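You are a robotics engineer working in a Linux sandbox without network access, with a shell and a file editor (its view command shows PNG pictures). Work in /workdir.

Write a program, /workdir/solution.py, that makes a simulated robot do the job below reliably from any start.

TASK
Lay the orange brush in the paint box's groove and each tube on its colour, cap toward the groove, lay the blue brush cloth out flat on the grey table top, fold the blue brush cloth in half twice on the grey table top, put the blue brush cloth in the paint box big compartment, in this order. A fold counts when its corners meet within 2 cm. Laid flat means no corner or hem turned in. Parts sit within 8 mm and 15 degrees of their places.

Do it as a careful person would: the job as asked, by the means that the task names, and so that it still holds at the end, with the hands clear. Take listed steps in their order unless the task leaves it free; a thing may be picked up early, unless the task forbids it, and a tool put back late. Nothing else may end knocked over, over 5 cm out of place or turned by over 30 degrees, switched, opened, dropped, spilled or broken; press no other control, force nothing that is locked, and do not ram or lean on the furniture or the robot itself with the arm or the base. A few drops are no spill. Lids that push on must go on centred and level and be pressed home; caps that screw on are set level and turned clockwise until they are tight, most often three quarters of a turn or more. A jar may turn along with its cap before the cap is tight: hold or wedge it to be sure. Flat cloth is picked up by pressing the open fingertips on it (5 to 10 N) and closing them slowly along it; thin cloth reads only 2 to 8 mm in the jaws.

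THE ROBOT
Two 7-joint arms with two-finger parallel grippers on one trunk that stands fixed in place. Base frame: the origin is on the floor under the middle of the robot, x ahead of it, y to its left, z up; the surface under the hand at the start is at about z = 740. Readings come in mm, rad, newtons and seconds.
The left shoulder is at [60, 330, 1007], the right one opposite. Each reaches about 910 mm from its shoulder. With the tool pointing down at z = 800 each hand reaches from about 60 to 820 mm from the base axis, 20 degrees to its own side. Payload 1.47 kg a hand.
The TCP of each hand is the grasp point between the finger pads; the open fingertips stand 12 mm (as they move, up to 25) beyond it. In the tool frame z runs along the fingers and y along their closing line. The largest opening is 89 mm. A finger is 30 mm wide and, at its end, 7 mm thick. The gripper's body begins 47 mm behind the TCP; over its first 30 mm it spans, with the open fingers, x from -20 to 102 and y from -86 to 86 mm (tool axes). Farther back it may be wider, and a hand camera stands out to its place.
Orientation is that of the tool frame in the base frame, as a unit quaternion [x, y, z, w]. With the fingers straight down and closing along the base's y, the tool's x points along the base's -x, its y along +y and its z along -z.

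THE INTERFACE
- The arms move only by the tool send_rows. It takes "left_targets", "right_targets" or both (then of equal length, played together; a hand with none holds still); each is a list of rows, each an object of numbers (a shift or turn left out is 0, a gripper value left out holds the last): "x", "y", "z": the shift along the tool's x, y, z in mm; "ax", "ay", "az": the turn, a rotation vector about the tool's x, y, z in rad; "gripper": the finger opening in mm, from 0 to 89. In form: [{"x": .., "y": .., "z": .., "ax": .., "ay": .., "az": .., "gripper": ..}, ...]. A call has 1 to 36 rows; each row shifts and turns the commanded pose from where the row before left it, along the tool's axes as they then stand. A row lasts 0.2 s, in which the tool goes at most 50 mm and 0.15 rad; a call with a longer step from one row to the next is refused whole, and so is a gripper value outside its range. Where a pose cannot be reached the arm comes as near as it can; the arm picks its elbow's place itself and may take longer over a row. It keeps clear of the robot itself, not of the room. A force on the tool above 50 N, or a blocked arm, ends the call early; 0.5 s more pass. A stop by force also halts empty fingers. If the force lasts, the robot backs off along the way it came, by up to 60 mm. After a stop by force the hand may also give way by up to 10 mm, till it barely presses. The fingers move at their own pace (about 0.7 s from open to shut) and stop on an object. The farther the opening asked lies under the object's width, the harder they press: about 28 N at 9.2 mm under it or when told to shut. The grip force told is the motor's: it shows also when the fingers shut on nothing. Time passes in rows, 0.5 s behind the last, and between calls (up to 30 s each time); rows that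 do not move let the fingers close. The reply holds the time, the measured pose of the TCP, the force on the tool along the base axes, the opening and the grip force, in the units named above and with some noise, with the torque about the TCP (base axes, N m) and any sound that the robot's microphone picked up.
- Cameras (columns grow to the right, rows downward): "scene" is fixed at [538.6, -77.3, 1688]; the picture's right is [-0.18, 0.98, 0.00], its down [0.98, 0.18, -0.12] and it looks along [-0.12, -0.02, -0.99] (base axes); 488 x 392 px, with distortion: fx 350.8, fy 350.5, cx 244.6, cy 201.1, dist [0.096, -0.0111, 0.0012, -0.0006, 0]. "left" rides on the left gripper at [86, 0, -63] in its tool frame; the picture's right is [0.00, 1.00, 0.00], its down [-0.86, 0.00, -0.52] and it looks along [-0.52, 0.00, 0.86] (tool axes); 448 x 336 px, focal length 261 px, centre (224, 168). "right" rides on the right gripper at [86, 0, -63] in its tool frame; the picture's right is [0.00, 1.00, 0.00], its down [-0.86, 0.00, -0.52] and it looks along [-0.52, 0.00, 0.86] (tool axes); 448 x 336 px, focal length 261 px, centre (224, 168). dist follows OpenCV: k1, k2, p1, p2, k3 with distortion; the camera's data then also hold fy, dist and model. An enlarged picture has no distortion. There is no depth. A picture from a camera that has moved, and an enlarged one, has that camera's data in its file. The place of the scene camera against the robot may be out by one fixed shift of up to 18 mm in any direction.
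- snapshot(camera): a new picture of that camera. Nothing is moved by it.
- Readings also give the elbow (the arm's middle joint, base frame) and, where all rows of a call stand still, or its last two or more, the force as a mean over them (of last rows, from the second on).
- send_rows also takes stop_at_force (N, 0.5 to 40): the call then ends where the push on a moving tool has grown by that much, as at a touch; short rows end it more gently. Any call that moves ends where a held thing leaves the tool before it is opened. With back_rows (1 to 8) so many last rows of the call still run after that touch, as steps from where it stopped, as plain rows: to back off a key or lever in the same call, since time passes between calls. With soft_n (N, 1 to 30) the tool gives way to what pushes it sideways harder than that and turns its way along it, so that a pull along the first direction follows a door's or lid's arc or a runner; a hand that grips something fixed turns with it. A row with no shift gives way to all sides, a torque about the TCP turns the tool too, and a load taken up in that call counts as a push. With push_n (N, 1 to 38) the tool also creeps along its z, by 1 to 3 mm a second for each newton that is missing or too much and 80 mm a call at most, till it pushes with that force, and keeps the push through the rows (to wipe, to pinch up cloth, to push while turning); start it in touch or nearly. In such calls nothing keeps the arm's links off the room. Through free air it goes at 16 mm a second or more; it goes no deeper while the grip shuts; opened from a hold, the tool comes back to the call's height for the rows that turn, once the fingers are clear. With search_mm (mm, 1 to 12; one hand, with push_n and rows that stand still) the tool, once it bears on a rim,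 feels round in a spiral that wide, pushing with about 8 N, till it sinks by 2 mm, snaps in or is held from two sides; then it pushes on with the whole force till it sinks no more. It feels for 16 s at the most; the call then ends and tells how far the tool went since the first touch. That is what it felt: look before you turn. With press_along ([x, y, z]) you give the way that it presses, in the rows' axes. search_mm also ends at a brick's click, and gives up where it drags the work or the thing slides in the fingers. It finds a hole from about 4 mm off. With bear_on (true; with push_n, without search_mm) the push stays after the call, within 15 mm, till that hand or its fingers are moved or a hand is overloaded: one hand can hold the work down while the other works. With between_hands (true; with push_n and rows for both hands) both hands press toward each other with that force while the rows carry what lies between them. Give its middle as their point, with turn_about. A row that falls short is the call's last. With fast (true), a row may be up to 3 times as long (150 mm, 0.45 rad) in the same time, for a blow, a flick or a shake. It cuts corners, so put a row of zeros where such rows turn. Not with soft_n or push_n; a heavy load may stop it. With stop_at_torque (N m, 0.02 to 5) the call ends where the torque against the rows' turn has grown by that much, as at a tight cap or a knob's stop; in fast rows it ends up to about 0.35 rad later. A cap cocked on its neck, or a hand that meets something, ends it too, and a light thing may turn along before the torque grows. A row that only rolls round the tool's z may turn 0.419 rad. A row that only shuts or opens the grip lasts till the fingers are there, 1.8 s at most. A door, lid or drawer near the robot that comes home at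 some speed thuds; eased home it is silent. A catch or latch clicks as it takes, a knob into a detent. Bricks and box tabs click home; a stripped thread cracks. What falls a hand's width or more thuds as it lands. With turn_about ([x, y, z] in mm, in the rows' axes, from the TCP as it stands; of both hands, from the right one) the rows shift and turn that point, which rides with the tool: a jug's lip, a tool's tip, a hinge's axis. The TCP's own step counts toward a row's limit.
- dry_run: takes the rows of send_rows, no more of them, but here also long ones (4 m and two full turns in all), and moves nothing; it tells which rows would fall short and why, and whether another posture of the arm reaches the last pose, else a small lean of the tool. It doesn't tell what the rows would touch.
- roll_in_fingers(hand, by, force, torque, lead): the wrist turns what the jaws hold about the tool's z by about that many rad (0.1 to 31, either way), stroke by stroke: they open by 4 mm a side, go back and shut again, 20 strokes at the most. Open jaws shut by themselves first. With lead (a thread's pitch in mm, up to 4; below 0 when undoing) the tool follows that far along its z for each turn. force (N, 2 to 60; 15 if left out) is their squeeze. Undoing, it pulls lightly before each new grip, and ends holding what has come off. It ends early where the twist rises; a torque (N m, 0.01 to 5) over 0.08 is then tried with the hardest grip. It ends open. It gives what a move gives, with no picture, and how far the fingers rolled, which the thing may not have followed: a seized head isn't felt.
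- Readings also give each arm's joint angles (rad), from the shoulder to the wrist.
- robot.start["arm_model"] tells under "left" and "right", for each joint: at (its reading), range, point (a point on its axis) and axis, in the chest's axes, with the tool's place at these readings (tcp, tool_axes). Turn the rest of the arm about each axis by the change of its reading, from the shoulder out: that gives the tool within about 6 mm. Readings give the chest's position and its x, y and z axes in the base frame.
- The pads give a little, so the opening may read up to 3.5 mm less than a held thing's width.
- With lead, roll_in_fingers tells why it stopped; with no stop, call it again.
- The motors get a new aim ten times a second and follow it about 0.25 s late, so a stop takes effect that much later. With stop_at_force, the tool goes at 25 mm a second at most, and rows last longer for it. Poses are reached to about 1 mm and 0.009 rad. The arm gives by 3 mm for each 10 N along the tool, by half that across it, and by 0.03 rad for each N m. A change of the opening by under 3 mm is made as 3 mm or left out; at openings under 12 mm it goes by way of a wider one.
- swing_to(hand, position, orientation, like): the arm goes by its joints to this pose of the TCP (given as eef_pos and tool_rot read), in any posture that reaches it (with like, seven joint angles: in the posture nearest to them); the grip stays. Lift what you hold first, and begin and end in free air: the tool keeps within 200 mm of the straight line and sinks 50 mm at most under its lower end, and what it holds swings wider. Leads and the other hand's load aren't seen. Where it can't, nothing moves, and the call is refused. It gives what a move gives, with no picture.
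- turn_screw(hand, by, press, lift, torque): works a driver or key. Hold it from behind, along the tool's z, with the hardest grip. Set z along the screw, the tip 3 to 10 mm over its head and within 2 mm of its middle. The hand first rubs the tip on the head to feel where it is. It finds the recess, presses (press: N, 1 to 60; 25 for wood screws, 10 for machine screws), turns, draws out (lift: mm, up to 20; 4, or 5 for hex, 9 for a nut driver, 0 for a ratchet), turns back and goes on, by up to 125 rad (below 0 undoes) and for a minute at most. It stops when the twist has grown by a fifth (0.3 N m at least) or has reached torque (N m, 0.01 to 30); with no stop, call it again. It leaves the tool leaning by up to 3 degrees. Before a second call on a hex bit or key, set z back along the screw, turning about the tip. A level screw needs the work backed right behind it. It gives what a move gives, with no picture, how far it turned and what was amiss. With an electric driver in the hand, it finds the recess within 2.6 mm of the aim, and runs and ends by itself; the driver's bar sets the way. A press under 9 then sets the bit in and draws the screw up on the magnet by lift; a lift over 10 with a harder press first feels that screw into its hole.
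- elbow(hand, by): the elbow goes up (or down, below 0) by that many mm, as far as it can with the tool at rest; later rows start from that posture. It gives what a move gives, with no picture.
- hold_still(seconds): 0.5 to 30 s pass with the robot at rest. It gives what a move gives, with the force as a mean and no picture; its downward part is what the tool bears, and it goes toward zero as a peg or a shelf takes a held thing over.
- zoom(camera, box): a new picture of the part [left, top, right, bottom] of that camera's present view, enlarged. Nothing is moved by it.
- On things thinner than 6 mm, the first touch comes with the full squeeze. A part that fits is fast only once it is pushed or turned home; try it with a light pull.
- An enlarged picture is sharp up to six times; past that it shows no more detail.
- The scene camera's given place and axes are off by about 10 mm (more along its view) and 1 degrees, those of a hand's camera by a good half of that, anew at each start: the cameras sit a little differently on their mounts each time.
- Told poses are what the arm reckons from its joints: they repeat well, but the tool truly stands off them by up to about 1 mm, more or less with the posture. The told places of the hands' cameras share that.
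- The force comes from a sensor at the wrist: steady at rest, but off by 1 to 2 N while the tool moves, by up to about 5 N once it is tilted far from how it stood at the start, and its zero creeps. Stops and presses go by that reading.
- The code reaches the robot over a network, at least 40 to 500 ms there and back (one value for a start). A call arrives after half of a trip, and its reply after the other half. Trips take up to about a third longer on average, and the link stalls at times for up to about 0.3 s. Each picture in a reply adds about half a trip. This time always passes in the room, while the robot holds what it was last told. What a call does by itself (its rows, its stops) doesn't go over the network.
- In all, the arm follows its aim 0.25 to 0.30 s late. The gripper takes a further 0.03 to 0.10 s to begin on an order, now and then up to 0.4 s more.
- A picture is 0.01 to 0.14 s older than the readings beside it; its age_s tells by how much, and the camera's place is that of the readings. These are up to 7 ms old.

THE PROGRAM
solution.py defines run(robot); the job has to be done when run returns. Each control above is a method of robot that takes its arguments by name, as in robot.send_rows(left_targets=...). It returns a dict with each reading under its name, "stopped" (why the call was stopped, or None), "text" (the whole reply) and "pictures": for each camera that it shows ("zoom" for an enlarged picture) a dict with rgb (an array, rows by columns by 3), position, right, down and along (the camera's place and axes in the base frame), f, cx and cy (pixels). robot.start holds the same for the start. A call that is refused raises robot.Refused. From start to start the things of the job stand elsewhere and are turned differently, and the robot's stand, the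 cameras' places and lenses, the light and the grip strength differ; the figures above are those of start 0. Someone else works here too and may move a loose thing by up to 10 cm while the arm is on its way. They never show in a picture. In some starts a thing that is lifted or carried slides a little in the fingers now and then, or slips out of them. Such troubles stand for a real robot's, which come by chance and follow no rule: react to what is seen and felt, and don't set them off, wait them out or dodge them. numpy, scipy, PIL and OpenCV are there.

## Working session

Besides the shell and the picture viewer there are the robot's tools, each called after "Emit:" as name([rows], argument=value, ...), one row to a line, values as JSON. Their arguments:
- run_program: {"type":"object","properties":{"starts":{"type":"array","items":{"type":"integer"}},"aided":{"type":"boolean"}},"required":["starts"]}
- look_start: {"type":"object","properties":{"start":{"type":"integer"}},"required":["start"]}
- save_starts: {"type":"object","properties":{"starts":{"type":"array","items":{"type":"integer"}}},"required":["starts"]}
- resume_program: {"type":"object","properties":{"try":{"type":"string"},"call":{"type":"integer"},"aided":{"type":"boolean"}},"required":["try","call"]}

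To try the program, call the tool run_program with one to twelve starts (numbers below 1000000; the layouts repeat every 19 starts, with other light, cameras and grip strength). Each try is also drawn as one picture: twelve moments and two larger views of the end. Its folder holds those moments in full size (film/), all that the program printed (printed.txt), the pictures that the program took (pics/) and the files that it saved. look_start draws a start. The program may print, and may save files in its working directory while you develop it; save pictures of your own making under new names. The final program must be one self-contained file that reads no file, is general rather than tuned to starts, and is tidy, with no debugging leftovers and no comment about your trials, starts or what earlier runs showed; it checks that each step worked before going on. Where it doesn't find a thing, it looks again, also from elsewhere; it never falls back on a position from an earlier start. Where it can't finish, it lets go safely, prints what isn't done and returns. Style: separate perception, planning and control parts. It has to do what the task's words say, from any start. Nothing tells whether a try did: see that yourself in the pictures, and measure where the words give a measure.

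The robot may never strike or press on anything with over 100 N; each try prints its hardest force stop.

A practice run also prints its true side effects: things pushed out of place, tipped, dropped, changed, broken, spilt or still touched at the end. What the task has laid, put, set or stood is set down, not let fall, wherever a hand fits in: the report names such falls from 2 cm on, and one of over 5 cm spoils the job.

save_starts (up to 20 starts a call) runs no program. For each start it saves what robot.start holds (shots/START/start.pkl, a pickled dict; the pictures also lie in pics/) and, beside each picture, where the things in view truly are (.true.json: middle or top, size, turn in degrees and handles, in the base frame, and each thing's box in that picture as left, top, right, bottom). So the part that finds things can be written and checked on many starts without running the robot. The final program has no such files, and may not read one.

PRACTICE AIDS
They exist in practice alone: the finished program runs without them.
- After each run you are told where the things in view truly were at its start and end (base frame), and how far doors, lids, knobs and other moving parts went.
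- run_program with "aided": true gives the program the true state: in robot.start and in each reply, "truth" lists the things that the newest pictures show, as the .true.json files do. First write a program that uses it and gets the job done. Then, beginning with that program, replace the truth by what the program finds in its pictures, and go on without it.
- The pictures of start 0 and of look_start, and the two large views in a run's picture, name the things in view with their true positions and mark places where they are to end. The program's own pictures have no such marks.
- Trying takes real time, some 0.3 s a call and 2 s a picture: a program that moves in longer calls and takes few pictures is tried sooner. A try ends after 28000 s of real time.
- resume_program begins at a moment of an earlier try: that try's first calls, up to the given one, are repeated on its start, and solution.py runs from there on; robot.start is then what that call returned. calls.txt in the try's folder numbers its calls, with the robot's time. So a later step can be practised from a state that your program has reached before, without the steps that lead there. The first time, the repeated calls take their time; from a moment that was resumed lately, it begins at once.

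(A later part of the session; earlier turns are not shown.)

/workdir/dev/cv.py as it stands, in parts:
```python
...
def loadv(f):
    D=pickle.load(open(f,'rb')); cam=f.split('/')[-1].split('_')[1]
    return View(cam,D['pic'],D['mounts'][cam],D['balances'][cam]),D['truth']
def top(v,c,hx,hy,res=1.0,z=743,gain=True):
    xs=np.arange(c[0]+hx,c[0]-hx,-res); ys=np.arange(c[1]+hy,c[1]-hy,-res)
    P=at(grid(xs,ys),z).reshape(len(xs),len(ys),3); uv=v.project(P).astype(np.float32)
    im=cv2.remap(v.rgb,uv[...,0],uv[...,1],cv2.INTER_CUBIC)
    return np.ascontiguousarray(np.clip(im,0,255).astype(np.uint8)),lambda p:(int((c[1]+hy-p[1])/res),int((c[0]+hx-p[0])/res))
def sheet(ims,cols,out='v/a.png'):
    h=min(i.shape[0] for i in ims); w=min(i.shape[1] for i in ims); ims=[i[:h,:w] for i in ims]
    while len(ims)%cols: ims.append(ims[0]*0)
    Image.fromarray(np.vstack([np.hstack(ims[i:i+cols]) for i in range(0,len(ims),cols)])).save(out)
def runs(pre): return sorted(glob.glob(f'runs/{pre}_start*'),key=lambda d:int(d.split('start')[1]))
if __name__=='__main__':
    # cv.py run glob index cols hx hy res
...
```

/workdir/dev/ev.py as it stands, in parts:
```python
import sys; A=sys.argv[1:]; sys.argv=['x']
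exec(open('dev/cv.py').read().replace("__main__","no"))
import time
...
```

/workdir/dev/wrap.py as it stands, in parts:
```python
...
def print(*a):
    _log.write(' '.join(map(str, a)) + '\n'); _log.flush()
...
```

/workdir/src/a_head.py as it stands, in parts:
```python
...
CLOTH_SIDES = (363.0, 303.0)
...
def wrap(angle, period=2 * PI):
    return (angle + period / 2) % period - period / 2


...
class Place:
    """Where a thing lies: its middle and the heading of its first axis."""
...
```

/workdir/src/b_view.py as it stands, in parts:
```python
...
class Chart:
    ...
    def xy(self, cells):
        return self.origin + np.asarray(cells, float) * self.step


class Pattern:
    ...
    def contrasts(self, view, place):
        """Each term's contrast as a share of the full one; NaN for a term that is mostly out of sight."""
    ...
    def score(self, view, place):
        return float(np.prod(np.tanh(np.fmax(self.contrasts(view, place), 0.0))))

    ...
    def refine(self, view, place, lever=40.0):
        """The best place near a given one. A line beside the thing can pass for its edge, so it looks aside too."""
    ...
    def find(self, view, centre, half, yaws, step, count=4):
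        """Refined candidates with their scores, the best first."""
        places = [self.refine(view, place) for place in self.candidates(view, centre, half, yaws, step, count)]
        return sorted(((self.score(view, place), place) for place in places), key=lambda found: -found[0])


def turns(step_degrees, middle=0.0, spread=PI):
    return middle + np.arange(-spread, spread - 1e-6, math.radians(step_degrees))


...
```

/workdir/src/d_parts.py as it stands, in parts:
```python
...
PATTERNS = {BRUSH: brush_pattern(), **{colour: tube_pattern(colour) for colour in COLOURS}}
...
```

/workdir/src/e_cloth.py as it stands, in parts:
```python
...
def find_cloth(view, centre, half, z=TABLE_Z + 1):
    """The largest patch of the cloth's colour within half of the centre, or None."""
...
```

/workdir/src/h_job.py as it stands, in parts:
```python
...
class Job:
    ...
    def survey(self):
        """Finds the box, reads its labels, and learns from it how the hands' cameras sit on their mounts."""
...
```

```bash
cd /workdir && cat > dev/rp.py <<'EOF'
# rp.py run: for tries of the final build, redo the survey offline and write p*.pkl + log.txt
import sys,glob,json,pickle,os
from PIL import Image
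exec(''.join(open(f).read() for f in sorted(glob.glob('src/*.py'))))
class Stub:
    def __init__(s,*a): pass
    def __getattr__(s,n): return lambda *a,**k: True
Arms=Stub
def load(f):
    d=json.load(open(f[:-4]+'.json')); d['rgb']=np.array(Image.open(f).convert('RGB')); return d
for d in sorted(glob.glob(f'runs/{sys.argv[1]}_start*')):
    fs=[f for f in sorted(glob.glob(d+'/pics/*.png')) if not os.path.basename(f).startswith('000')]; it=iter(fs)
    class R:
        def snapshot(s,camera):
            f=next(it); assert camera in f,(f,camera); return {'pictures':{camera:load(f)}}
    job=Job(R()); job.survey()
    open(d+'/log.txt','w').write(f'CAL [{job.box.xy[0]:.1f} {job.box.xy[1]:.1f}] {math.degrees(job.box.yaw):.2f} 0\n')
    for f in it:
        n,cam=os.path.basename(f)[:-4].split('_'); pic=load(f); z=pic['position'][2]-740; down=pic['along'][2]<-0.98
        tag='see_cloth' if down and z>500 else 'see_box' if down else 'close'
        pickle.dump(dict(pic=pic,truth=None,mounts=job.eyes.mounts,balances=job.eyes.balances),open(f'{d}/p{n}_{cam}_{tag}.pkl','wb'))
    print(d,job.box.xy.round(1),job.eyes.balances['left'].round(2))
EOF
python dev/rp.py 055; cat > dev/t.py <<'EOF'
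import sys; sys.argv=['x']
exec(open('dev/cv.py').read().replace("__main__","no"))
ims=[]
for r,y,ks in ((342,184,(-4,-3,-2,-1)),(348,291,(-7,-6,-2,-1))):
  fs=sorted(glob.glob(f'runs/055_start{r}/p*left_see_box.pkl'))
  for k in ks:
    v,T=loadv(fs[k])
    im,px=top(v,np.array([328,y-15.]),70,55,0.45,z=756)
    F=PATTERNS['white'].find(v,np.array([437,y-105.]),230,turns(7.5),2.0,count=8)
    print(fs[k][-22:-13],*[f'{sc:.2f} {p.xy.round().astype(int).tolist()} {math.degrees(wrap(p.yaw)):.0f} {PATTERNS["white"].contrasts(v,p).round(2)}' for sc,p in F[:2]],sep=' | ')
    p=PATTERNS['white'].refine(v,Place((324,y),math.radians(-3))); print('    true',round(PATTERNS['white'].score(v,p),2),p.xy.round(),PATTERNS['white'].contrasts(v,p).round(2))
    ims.append(im)
sheet(ims,8)
EOF
python dev/t.py
```

```text
runs/055_start342 [437.6  80.6] [1.02 1.   0.96]
runs/055_start343 [437. 180.] [1.01 1.   1.  ]
runs/055_start344 [436.6 180.7] [1.03 1.   0.96]
runs/055_start345 [436.  230.4] [0.99 1.   1.01]
runs/055_start346 [437.3 180.1] [1.02 1.   1.02]
runs/055_start347 [435.  181.2] [1.07 1.   1.01]
runs/055_start348 [437.5 180.7] [1.03 1.   1.  ]
runs/055_start349 [438.  181.1] [0.98 1.   1.  ]
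runs/055_start350 [436.8 230.5] [1.05 1.   0.97]
runs/055_start360 [437.4 129.5] [0.97 1.   1.01]
/p105_lef | 0.33 [324, 183] -2 [0.56 1.11 1.43 1.44] | 0.25 [307, 16] 178 [0.61 0.72 1.18 1.39]
    true 0.36 [324. 186.] [0.77 0.87 1.43 1.43]
/p119_lef | 0.38 [324, 186] -2 [0.72 1.27 1.43 1.16] | 0.25 [306, 16] 178 [0.6  0.78 1.08 1.41]
    true 0.4 [324. 186.] [0.77 1.11 1.43 1.28]
/p133_lef | 0.42 [324, 186] -2 [0.82 1.1  1.42 1.36] | 0.26 [307, 16] 178 [0.69 0.75 1.08 1.35]
    true 0.42 [324. 186.] [0.82 1.12 1.42 1.34]
/p146_lef | 0.33 [310, 7] 85 [0.71 0.77 1.31 2.42] | 0.33 [324, 187] -2 [0.68 1.09 1.43 1.07]
    true 0.33 [324. 187.] [0.68 1.09 1.43 1.07]
/p118_lef | 0.46 [630, 296] 98 [0.97 0.97 1.26 1.89] | 0.38 [322, 285] -7 [0.91 0.93 1.43 1.13]
    true 0.38 [323. 286.] [0.92 0.93 1.43 1.13]
/p132_lef | 0.47 [321, 291] 0 [1.1  0.97 1.43 1.37] | 0.22 [285, 136] -86 [0.42 0.87 1.43 1.39]
    true 0.47 [321. 291.] [1.1  0.97 1.43 1.37]
/p225_lef | 0.32 [309, 107] 84 [0.7  0.76 1.3  2.09] | 0.25 [308, 172] -87 [0.47 0.81 1.36 2.23]
    true 0.46 [322. 291.] [1.08 0.93 1.43 1.48]
/p229_lef | 0.34 [308, 107] 84 [0.72 0.77 1.3  2.13] | 0.28 [286, 173] -91 [0.51 0.88 1.38 1.87]
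    true 0.51 [321. 289.] [1.15 1.07 1.43 1.37]
```

View /workdir/v/a.png

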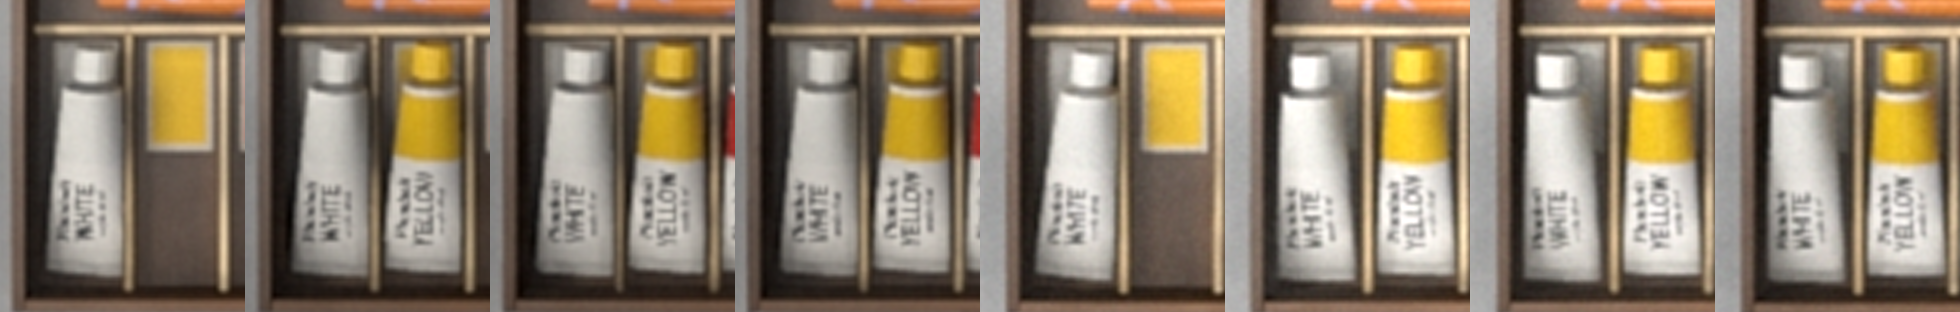

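```bash
cd /workdir && cat > dev/cl.py <<'EOF'
# cl.py run starts...: every view of the folded cloth
import sys; A=sys.argv[1:]; sys.argv=['x']
exec(open('dev/cv.py').read().replace("__main__","no"))
ims=[]
for d in runs(A[0]):
    if len(A)>1 and d.split('start')[1] not in A[1:]: continue
    for f in sorted(glob.glob(d+'/p*see_cloth*.pkl')):
        v,T=loadv(f); c=find_cloth(v,v.position[:2],400)
        if c is None or c.area>0.4*np.prod(CLOTH_SIDES): continue
        im,px=top(v,c.centre,118,105,0.8); cv2.putText(im,d.split('start')[1]+' '+f.split('/p')[-1][:3],(3,12),0,0.45,(255,0,255)); ims.append(im)
sheet(ims,6)
EOF
python dev/cl.py 055; sed -n '160,211p' runs/055_start347/calls.txt | awk '{printf "%s:%s ", $1, substr($4,1,4)}'
```

```text
160:send 161:send 162:send 163:send 164:send 165:send 166:send 167:send 168:swin 169:send 170:snap 171:send 172:snap 173:send 174:send 175:send 176:send 177:send 178:send 179:send 180:send 181:snap 182:send 183:snap 184:send 185:send 186:send 187:send 188:send 189:send 190:send 191:send 192:snap 193:send 194:send 195:snap 196:send 197:snap 198:send 199:send 200:send 201:send 202:send 203:send 204:send 205:send 206:send 207:snap 208:send 209:snap 210:send 211:send 
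```

View /workdir/v/a.png

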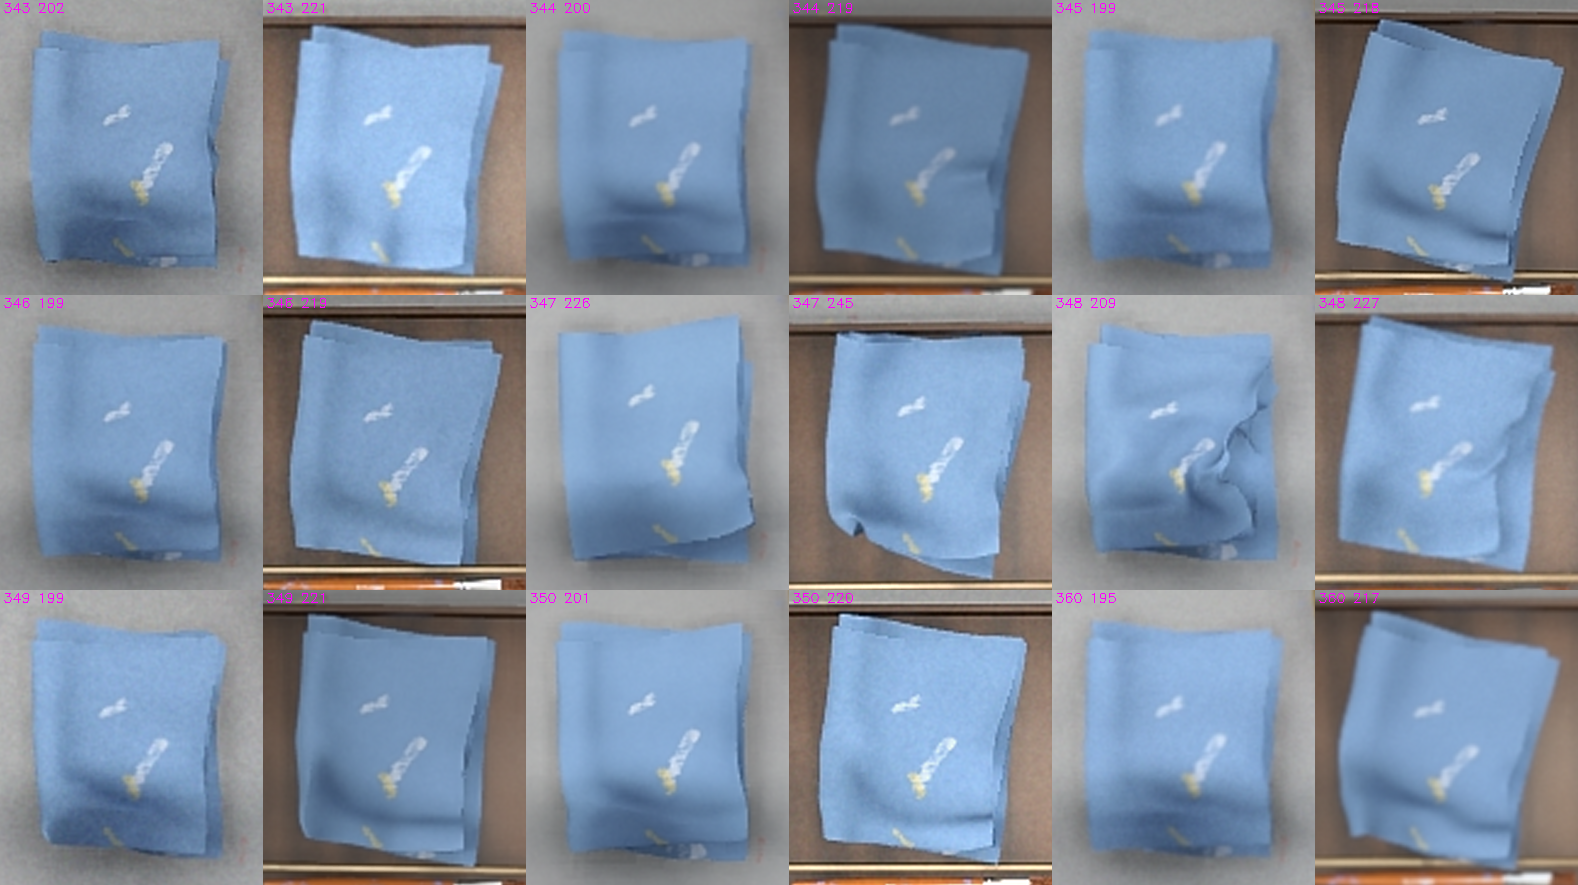

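```bash
cd /workdir && ls && wc -l src/*.py && ls dev && cat dev/build.sh
```

```text
dev
final_055.py
old_src_019
old_src_034
old_src_040
old_src_042
old_src_054
pics
runs
shots
solution.py
src
start0
v
  128 src/a_head.py
  183 src/b_view.py
  156 src/c_box.py
   74 src/d_parts.py
  129 src/e_cloth.py
  465 src/f_plan.py
  218 src/g_control.py
  278 src/h_job.py
 1631 total
both.sh
brt.py
build.sh
bv.py
calt.py
cl.py
cl.sh
clv.py
cs.py
cv.py
e1.py
e10.py
e11.py
e12.py
e13.py
e14.py
e2.py
e3.py
e4.py
e5.py
e6.py
e7.py
e8.py
e9.py
end.py
ev.py
hvt.py
l.sh
last.sh
lib0.py
lib1.py
lib2.py
lib3.py
mk.py
mont.py
partt.py
pe.py
pk.py
plant.py
pt2.py
pv.py
r.sh
rp.py
rs.py
rv.py
s.sh
sd.py
starts.py
stt.py
sum.sh
sv.py
t.py
tv.py
util.py
wrap.py
wrap120.py
x1.py
x10.py
x11.py
x12.py
x2.py
x4.py
x5.py
x6.py
x7.py
x8.py
x9.py
xc.py
xcur.py
xlib.py
xm.py
xn.py
xr.py
#!/bin/bash
# build.sh [extra files]: solution.py = src + wrapper + extras ; build.sh final: src alone
cd /workdir
if [ "$1" = final ]; then cat src/*.py > solution.py; else cat src/*.py dev/wrap.py "$@" > solution.py; fi
python -c "import ast;ast.parse(open('/workdir/solution.py').read())" && wc -l solution.py
```

```bash
cd /workdir && cat src/d_parts.py
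```

```text
# ---- The brush and the tubes ----

def band(along, across, z):
    """Points on both sides of a part's axis; across and z may be functions of the place along it."""
    along = np.asarray(along, float)
    across, z = (f(along) if callable(f) else np.full(len(along), f, float) for f in (across, z))
    return np.vstack([np.c_[along, across, z], np.c_[along, -across, z]])


def tube_pattern(colour):
    def axis(s):
        return TUBE_Z + 0.13 * s

    def top(s):
        return axis(s) + np.interp(s, (-53, -47, 0, 31, 34, 40, 53), (1, 1, 9, 12.5, 12.5, 9, 9))

    def edge(along, out):
        return band(along, lambda s: tube_half_width(s) + out, axis)

    def back(along):
        return np.vstack([band(along, lambda s: k * tube_half_width(s), lambda s: top(s) - 3 * k)
                          for k in (0.1, 0.3, 0.5)])

    body, sleeve, cap = np.arange(-47, -2, 4), np.arange(4, 29, 4), np.arange(43, 53, 3)
    white = np.vstack([edge(body, -2.0), back([-49, -46])])
    around = np.vstack([edge(body, 1.7), back([-55.5])])
    if colour == "white":
        terms = [("pale", white, around, 0.8),
                 ("pale", np.vstack([edge(sleeve, -2.5), edge(cap, -2.5)]),
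                  np.vstack([edge(sleeve, 4.5), edge(cap, 8.0)]), 0.7),
                 ("white", np.vstack([back(sleeve), back(cap)]), NO_POINTS, 0.7),
                 ("pale", np.vstack([back([32.5]), back([43, 46])]), back([36.5]), 0.45)]
    else:
        terms = [("pale", white, around, 0.6),
                 ("pale", back([-4.5, -1.5]), back([3, 6]), 0.7),
                 (colour, np.vstack([back(sleeve), edge(sleeve, -2.5), back(cap)]), back([-9, -3]), 0.6),
                 ("pale", back([33]), np.vstack([back([29]), back([44])]), 0.4)]
    return Pattern(TUBE_Z + 4, terms)


def brush_pattern():
    def line(along, share, out=0.0):
        return band(along, lambda s: share * brush_half_width(s) + out, BRUSH_Z)

    handle, ferrule = np.arange(-98, 46, 4), np.arange(50, 78, 3)
    return Pattern(BRUSH_Z, [("warm", line(handle, 0.6), line(handle, 1.0, 2.0), 0.3),
                             ("orange", line(np.arange(-101, -88, 3), 0.2), line([-106, -109, -112], 0.0), 0.5),
                             ("orange", line(np.arange(26, 45, 3), 0.4), line(ferrule[:5], 0.3), 0.6),
                             ("warm", line(np.arange(85, 98, 3), 0.1), line(ferrule, 0.1), 0.2)])


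PATTERNS = {BRUSH: brush_pattern(), **{colour: tube_pattern(colour) for colour in COLOURS}}


def find_part(view, name, centre, half, tubes=()):
    """The place of a part within half of the centre, or None. What belongs to tubes found before is passed over."""
    for score, place in PATTERNS[name].find(view, centre, half, turns(3 if name == BRUSH else 7.5), 2.0, count=8):
        axis = place.to_base(grid(np.arange(-50, 51, 5), 0))
        shared = [np.all(abs(tube.to_own(axis)) < (TUBE_HALF, 12), axis=1).mean() for tube in tubes]
        if score > (0.25 if name == BRUSH else 0.16) and max(shared, default=0) < 0.55:
            return place
    return None


def confirm_part(view, name, place):
    """From a close view, which may not show the part's ends: its place made finer sideways, or None if it is gone."""
    seen = PATTERNS[name].refine(view, place)
    contrasts = PATTERNS[name].contrasts(view, seen)
    along, across = place.to_own(seen.xy)
    if np.isnan(contrasts).all() or np.nanmin(contrasts) < 0.35 or abs(along) > 8 or abs(across) > 4:
        return None
    return place.moved(0.0, 0.6 * across)
```

```bash
cd /workdir && cat src/a_head.py src/b_view.py
```

```text
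"""Pack a paint box: brush and tubes to their places, then the cloth laid flat, folded twice and put in.

The file has five parts: the models of the things, perception, planning, control, and the job that ties them.
Lengths are in mm, angles in rad, and places in the robot's base frame unless a frame is named.
"""
import math
from collections import Counter
from contextlib import suppress
from functools import cached_property, partial
from typing import NamedTuple

import cv2
import numpy as np
from scipy import ndimage, optimize
from scipy.spatial.transform import Rotation

PI = math.pi

# ======================================================================================================================
# Models
# ======================================================================================================================

TABLE_Z = 740.0

# The robot.
HANDS = ("left", "right")
SIDE = {"left": 1, "right": -1}
SHOULDER = {"left": np.array([60.0, 330.0, 1007.0]), "right": np.array([60.0, -330.0, 1007.0])}
CAMERA_IN_TOOL = np.array([86.0, 0.0, -63.0])
CAMERA_LEAN = math.atan2(0.52, 0.86)
OPEN = 89.0

# The paint box. Its frame has u pointing from the tube slots to the big compartment, and v to the left of that.
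BOX_HALF = np.array([178.0, 135.0])
BOX_WALL = 6.0
FLOOR_Z = TABLE_Z + 6.0
RIB_Z = FLOOR_Z + 8.0
RIM_Z = TABLE_Z + 26.0
STRIP_U = (-52.5, -25.5)
GROOVE_U = -39.0
SLOT_U = -113.0
SLOT_V = (np.arange(6) - 2.5) * 43.5
DIVIDER_V = (np.arange(5) - 2.0) * 43.5
LABEL_U = -83.5
LABEL_AREA = 43.0 * 24.0
COMPARTMENT_U = 74.0
COMPARTMENT_HALF = np.array([98.0, 129.0])

# A tube's frame has its first axis toward the cap; the brush's has it toward the bristles.
BRUSH = "brush"
BRIGHT_COLOURS = ("red", "blue", "green", "yellow")
COLOURS = BRIGHT_COLOURS + ("black", "white")
TUBE_HALF = 53.0
TUBE_Z = FLOOR_Z + 8.0
BRUSH_HALF = 103.5
BRUSH_Z = FLOOR_Z + 6.0
CLOTH_SIDES = (363.0, 303.0)


def tube_half_width(s):
    return np.interp(s, (-53, -47, 30, 34, 38, 39, 53), (17.5, 17.5, 12.8, 12.5, 10.0, 9.0, 9.0))


def brush_half_width(s):
    return np.interp(s, (-103.5, -60, 0, 50, 103.5), (2.5, 5.0, 6.5, 5.5, 6.5))


def unit(v):
    v = np.asarray(v, float)
    return v / (np.linalg.norm(v) + 1e-12)


def heading(angle):
    return np.array([math.cos(angle), math.sin(angle)])


def angle_of(v):
    return math.atan2(v[1], v[0])


def left_of(v):
    return np.array([-v[1], v[0]])


def wrap(angle, period=2 * PI):
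    return (angle + period / 2) % period - period / 2


def distance(a, b):
    return float(np.linalg.norm(np.asarray(a) - np.asarray(b)))


def at(xy, z):
    """Points of the plane, lifted to a height."""
    xy = np.asarray(xy, float)[..., :2]
    return np.concatenate([xy, np.broadcast_to(z, xy.shape[:-1])[..., None]], -1)


def grid(first, second):
    return np.stack(np.meshgrid(first, second, indexing="ij"), -1).reshape(-1, 2).astype(float)


class Place:
    """Where a thing lies: its middle and the heading of its first axis."""

    def __init__(self, xy, yaw):
        self.xy = np.array(xy, float)
        self.yaw = float(yaw)

    @property
    def axes(self):
        return np.array([heading(self.yaw), heading(self.yaw + PI / 2)])

    def to_base(self, points):
        out = np.array(points, float)
        out[..., :2] = out[..., :2] @ self.axes + self.xy
        return out

    def to_own(self, points):
        return (np.asarray(points, float)[..., :2] - self.xy) @ self.axes.T

    def moved(self, along, across, turn=0.0):
        return Place(self.to_base((along, across)), self.yaw + turn)

    def near(self, other, mm, rad, period=2 * PI):
        return distance(self.xy, other.xy) <= mm and abs(wrap(self.yaw - other.yaw, period)) <= rad


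# ======================================================================================================================
# Perception
# ======================================================================================================================

# Hue and its tolerance in degrees, and the saturation at which the colour begins to count and counts fully.
HUES = {
    "red": (358, 14, 0.45, 0.6),
    "orange": (22, 12, 0.4, 0.58),
    "yellow": (48, 12, 0.45, 0.6),
    "green": (143, 30, 0.3, 0.5),
    "blue": (229, 18, 0.45, 0.6),
}


def ramp(values, low, high):
    return np.clip((values - low) / (high - low), 0.0, 1.0)


class View:
    """A picture with its camera. The mount is the camera's error in its own axes: a shift and a rotation vector."""

    def __init__(self, camera, pic, mount=np.zeros(6), balance=np.ones(3)):
        self.camera = camera
        self.pic = pic
        self.rgb = pic["rgb"].astype(np.float32) * np.float32(balance)
        self.layers = {}
        self.set_mount(mount)

    def set_mount(self, mount):
        told = np.array([self.pic["right"], self.pic["down"], self.pic["along"]], float)
        self.position = np.asarray(self.pic["position"], float) + mount[:3] @ told
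        self.axes = Rotation.from_rotvec(mount[3:]).as_matrix() @ told

    def project(self, points):
        """Array indices (column, row) of points; those behind or far beside the camera land outside the picture."""
        local = (np.asarray(points, float) - self.position) @ self.axes.T
        depth = np.maximum(local[..., 2], 1e-3)
        x, y = np.clip(local[..., 0] / depth, -2, 2), np.clip(local[..., 1] / depth, -2, 2)
        if "dist" in self.pic:
            k1, k2, p1, p2, k3 = self.pic["dist"]
            r = x * x + y * y
            x, y = x * k + 2 * p1 * x * y + p2 * (r + 2 * x * x), y * k + p1 * (r + 2 * y * y) + 2 * p2 * x * y
        f = self.pic["f"]
        return np.stack([self.pic["cx"] + f * x, self.pic["cy"] + self.pic.get("fy", f) * y], -1) - 0.5

    def sees(self, points):
        """Which points lie in the picture, and not where a hand's open fingers show."""
        pixels = self.project(points)
        inside = np.all((pixels >= 1) & (pixels <= np.array(self.rgb.shape[1::-1]) - 2), -1)
        if self.camera in HANDS:
            beside = abs(pixels[..., 0] - self.pic["cx"]) / self.pic["f"]
            below = (pixels[..., 1] - self.pic["cy"]) / self.pic["f"]
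            inside &= (beside < 0.34) | (below < np.maximum(0.09, beside - 0.55))
        return inside

    @cached_property
    def hsv(self):
        return cv2.split(cv2.cvtColor(cv2.GaussianBlur(self.rgb, (0, 0), 0.6), cv2.COLOR_RGB2HSV))

    def layer(self, name):
        """One number a pixel: a channel, the log of the least one, red less green, or how well it has a colour."""
        if name not in self.layers:
            self.layers[name] = self._make_layer(name).astype(np.float32)
        return self.layers[name]

    def _make_layer(self, name):
        if name in ("R", "G", "B"):
            return self.rgb[..., "RGB".index(name)]
        if name == "pale":
            return np.log(self.rgb.min(2) + 20)
        if name == "warm":
            return (self.rgb[..., 0] - self.rgb[..., 1]) / 100
        if name == "paint":
            return np.max([self.layer(colour) for colour in BRIGHT_COLOURS], 0)
        hue, saturation, value = self.hsv
        if name == "white":
            return ramp(-saturation, -0.2, -0.1) * ramp(value, 90, 140)
        if name == "black":
            return (ramp(-value, -110, -70) * ramp(-(self.rgb[..., 0] - self.rgb[..., 2]), -14, -5)
                    * ramp(-saturation, -0.6, -0.4))
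        if name == "cloth":
            return (ramp(-abs(hue - 211), -22, -14) * ramp(saturation, 0.06, 0.3) * ramp(-saturation, -0.62, -0.52)
                    * ramp(value, 45, 70))
        middle, tolerance, low, high = HUES[name]
        return (ramp(-abs(wrap(hue - middle, 360)), -1.4 * tolerance, -0.7 * tolerance) * ramp(saturation, low, high)
                * ramp(value, 25, 50))

    def sample(self, name, points):
        pixels = self.project(points)
        return ndimage.map_coordinates(self.layer(name), [pixels[..., 1], pixels[..., 0]], order=1, mode="nearest")


class Chart:
    """A square raster on a level plane, with rows along x and columns along y."""

    def __init__(self, centre, half, z, step):
        self.step = step
        self.origin = np.asarray(centre, float) - half
        steps = np.arange(0, 2 * half + step / 2, step)
        self.points = at(self.origin + grid(steps, steps), z).reshape(len(steps), len(steps), 3)

    def xy(self, cells):
        return self.origin + np.asarray(cells, float) * self.step


class Pattern:
    """What a thing looks like, as terms (layer, points high in it, points low in it, full contrast) in its frame."""

    def __init__(self, z, terms):
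        self.z = z
        self.terms = terms

    def contrasts(self, view, place):
        """Each term's contrast as a share of the full one; NaN for a term that is mostly out of sight."""
        out = []
        for name, high, low, full in self.terms:
            points = place.to_base(np.vstack([high, low]))
            values, shown = (np.split(a, [len(high)]) for a in (view.sample(name, points), view.sees(points)))
            means = [v[s].mean() if s.any() else 0.0 for v, s in zip(values, shown)]
            out.append((means[0] - means[1]) / full if all(3 * s.sum() >= len(s) for s in shown) else np.nan)
        return np.array(out)

    def score(self, view, place):
        return float(np.prod(np.tanh(np.fmax(self.contrasts(view, place), 0.0))))

    def candidates(self, view, centre, half, yaws, step, count):
        """The best few places on a raster round the centre, well apart from one another."""
        radius = math.ceil(max(np.linalg.norm(np.vstack(t[1:3])[:, :2], axis=1).max() for t in self.terms) / step) + 1
        chart = Chart(centre, half + radius * step, self.z, step)
        shown = view.sees(chart.points)
        if not shown.any():
            return []
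        maps = {name: view.sample(name, chart.points) for name, *_ in self.terms}
        maps = {name: cv2.GaussianBlur(np.where(shown, m, np.median(m[shown])), (0, 0), 0.7)
                for name, m in maps.items()}
        inner = np.s_[radius:-radius, radius:-radius]
        scores = np.repeat(shown[inner][None], len(yaws), 0).astype(np.float32)
        for k, yaw in enumerate(yaws):
            for name, high, low, full in self.terms:
                kernel = np.zeros((2 * radius + 1,) * 2, np.float32)
                for points, sign in ((high, 1.0), (low, -1.0)):
                    cells = np.rint(Place((0, 0), yaw).to_base(points[:, :2]) / step).astype(int) + radius
                    np.add.at(kernel, tuple(cells.T), sign / full / max(len(points), 1))
                scores[k] *= np.tanh(np.maximum(cv2.filter2D(maps[name], -1, kernel)[inner], 0.0))
        found = []
        while len(found) < count and scores.max() > 0:
            k, i, j = np.unravel_index(scores.argmax(), scores.shape)
            found.append(Place(chart.points[inner][i, j, :2], yaws[k]))
            alike = abs(wrap(np.asarray(yaws) - yaws[k])) < 0.5
            scores[alike, max(i - 8, 0):i + 9, max(j - 8, 0):j + 9] = 0
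        return found

    def refine(self, view, place, lever=40.0):
        """The best place near a given one. A line beside the thing can pass for its edge, so it looks aside too."""
        shown = ~np.isnan(self.contrasts(view, place))

        def cost(p):
            return -np.prod(np.fmax(self.contrasts(view, place.moved(p[0], p[1], p[2] / lever))[shown], 0.02))

        def descend(p):
            simplex = p + np.vstack([np.zeros(3), 2.0 * np.eye(3)])
            return optimize.minimize(cost, p, method="Nelder-Mead",
                                     options={"initial_simplex": simplex, "xatol": 0.1, "fatol": 1.0}).x

        p = descend(np.zeros(3))
        aside = min(range(-6, 7), key=lambda aside: cost(p + (0, aside, 0)))
        p = descend(p + (0, aside, 0)) if aside else p
        return place.moved(p[0], p[1], p[2] / lever)

    def find(self, view, centre, half, yaws, step, count=4):
        """Refined candidates with their scores, the best first."""
        places = [self.refine(view, place) for place in self.candidates(view, centre, half, yaws, step, count)]
        return sorted(((self.score(view, place), place) for place in places), key=lambda found: -found[0])


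def turns(step_degrees, middle=0.0, spread=PI):
    return middle + np.arange(-spread, spread - 1e-6, math.radians(step_degrees))


NO_POINTS = np.zeros((0, 3))
```

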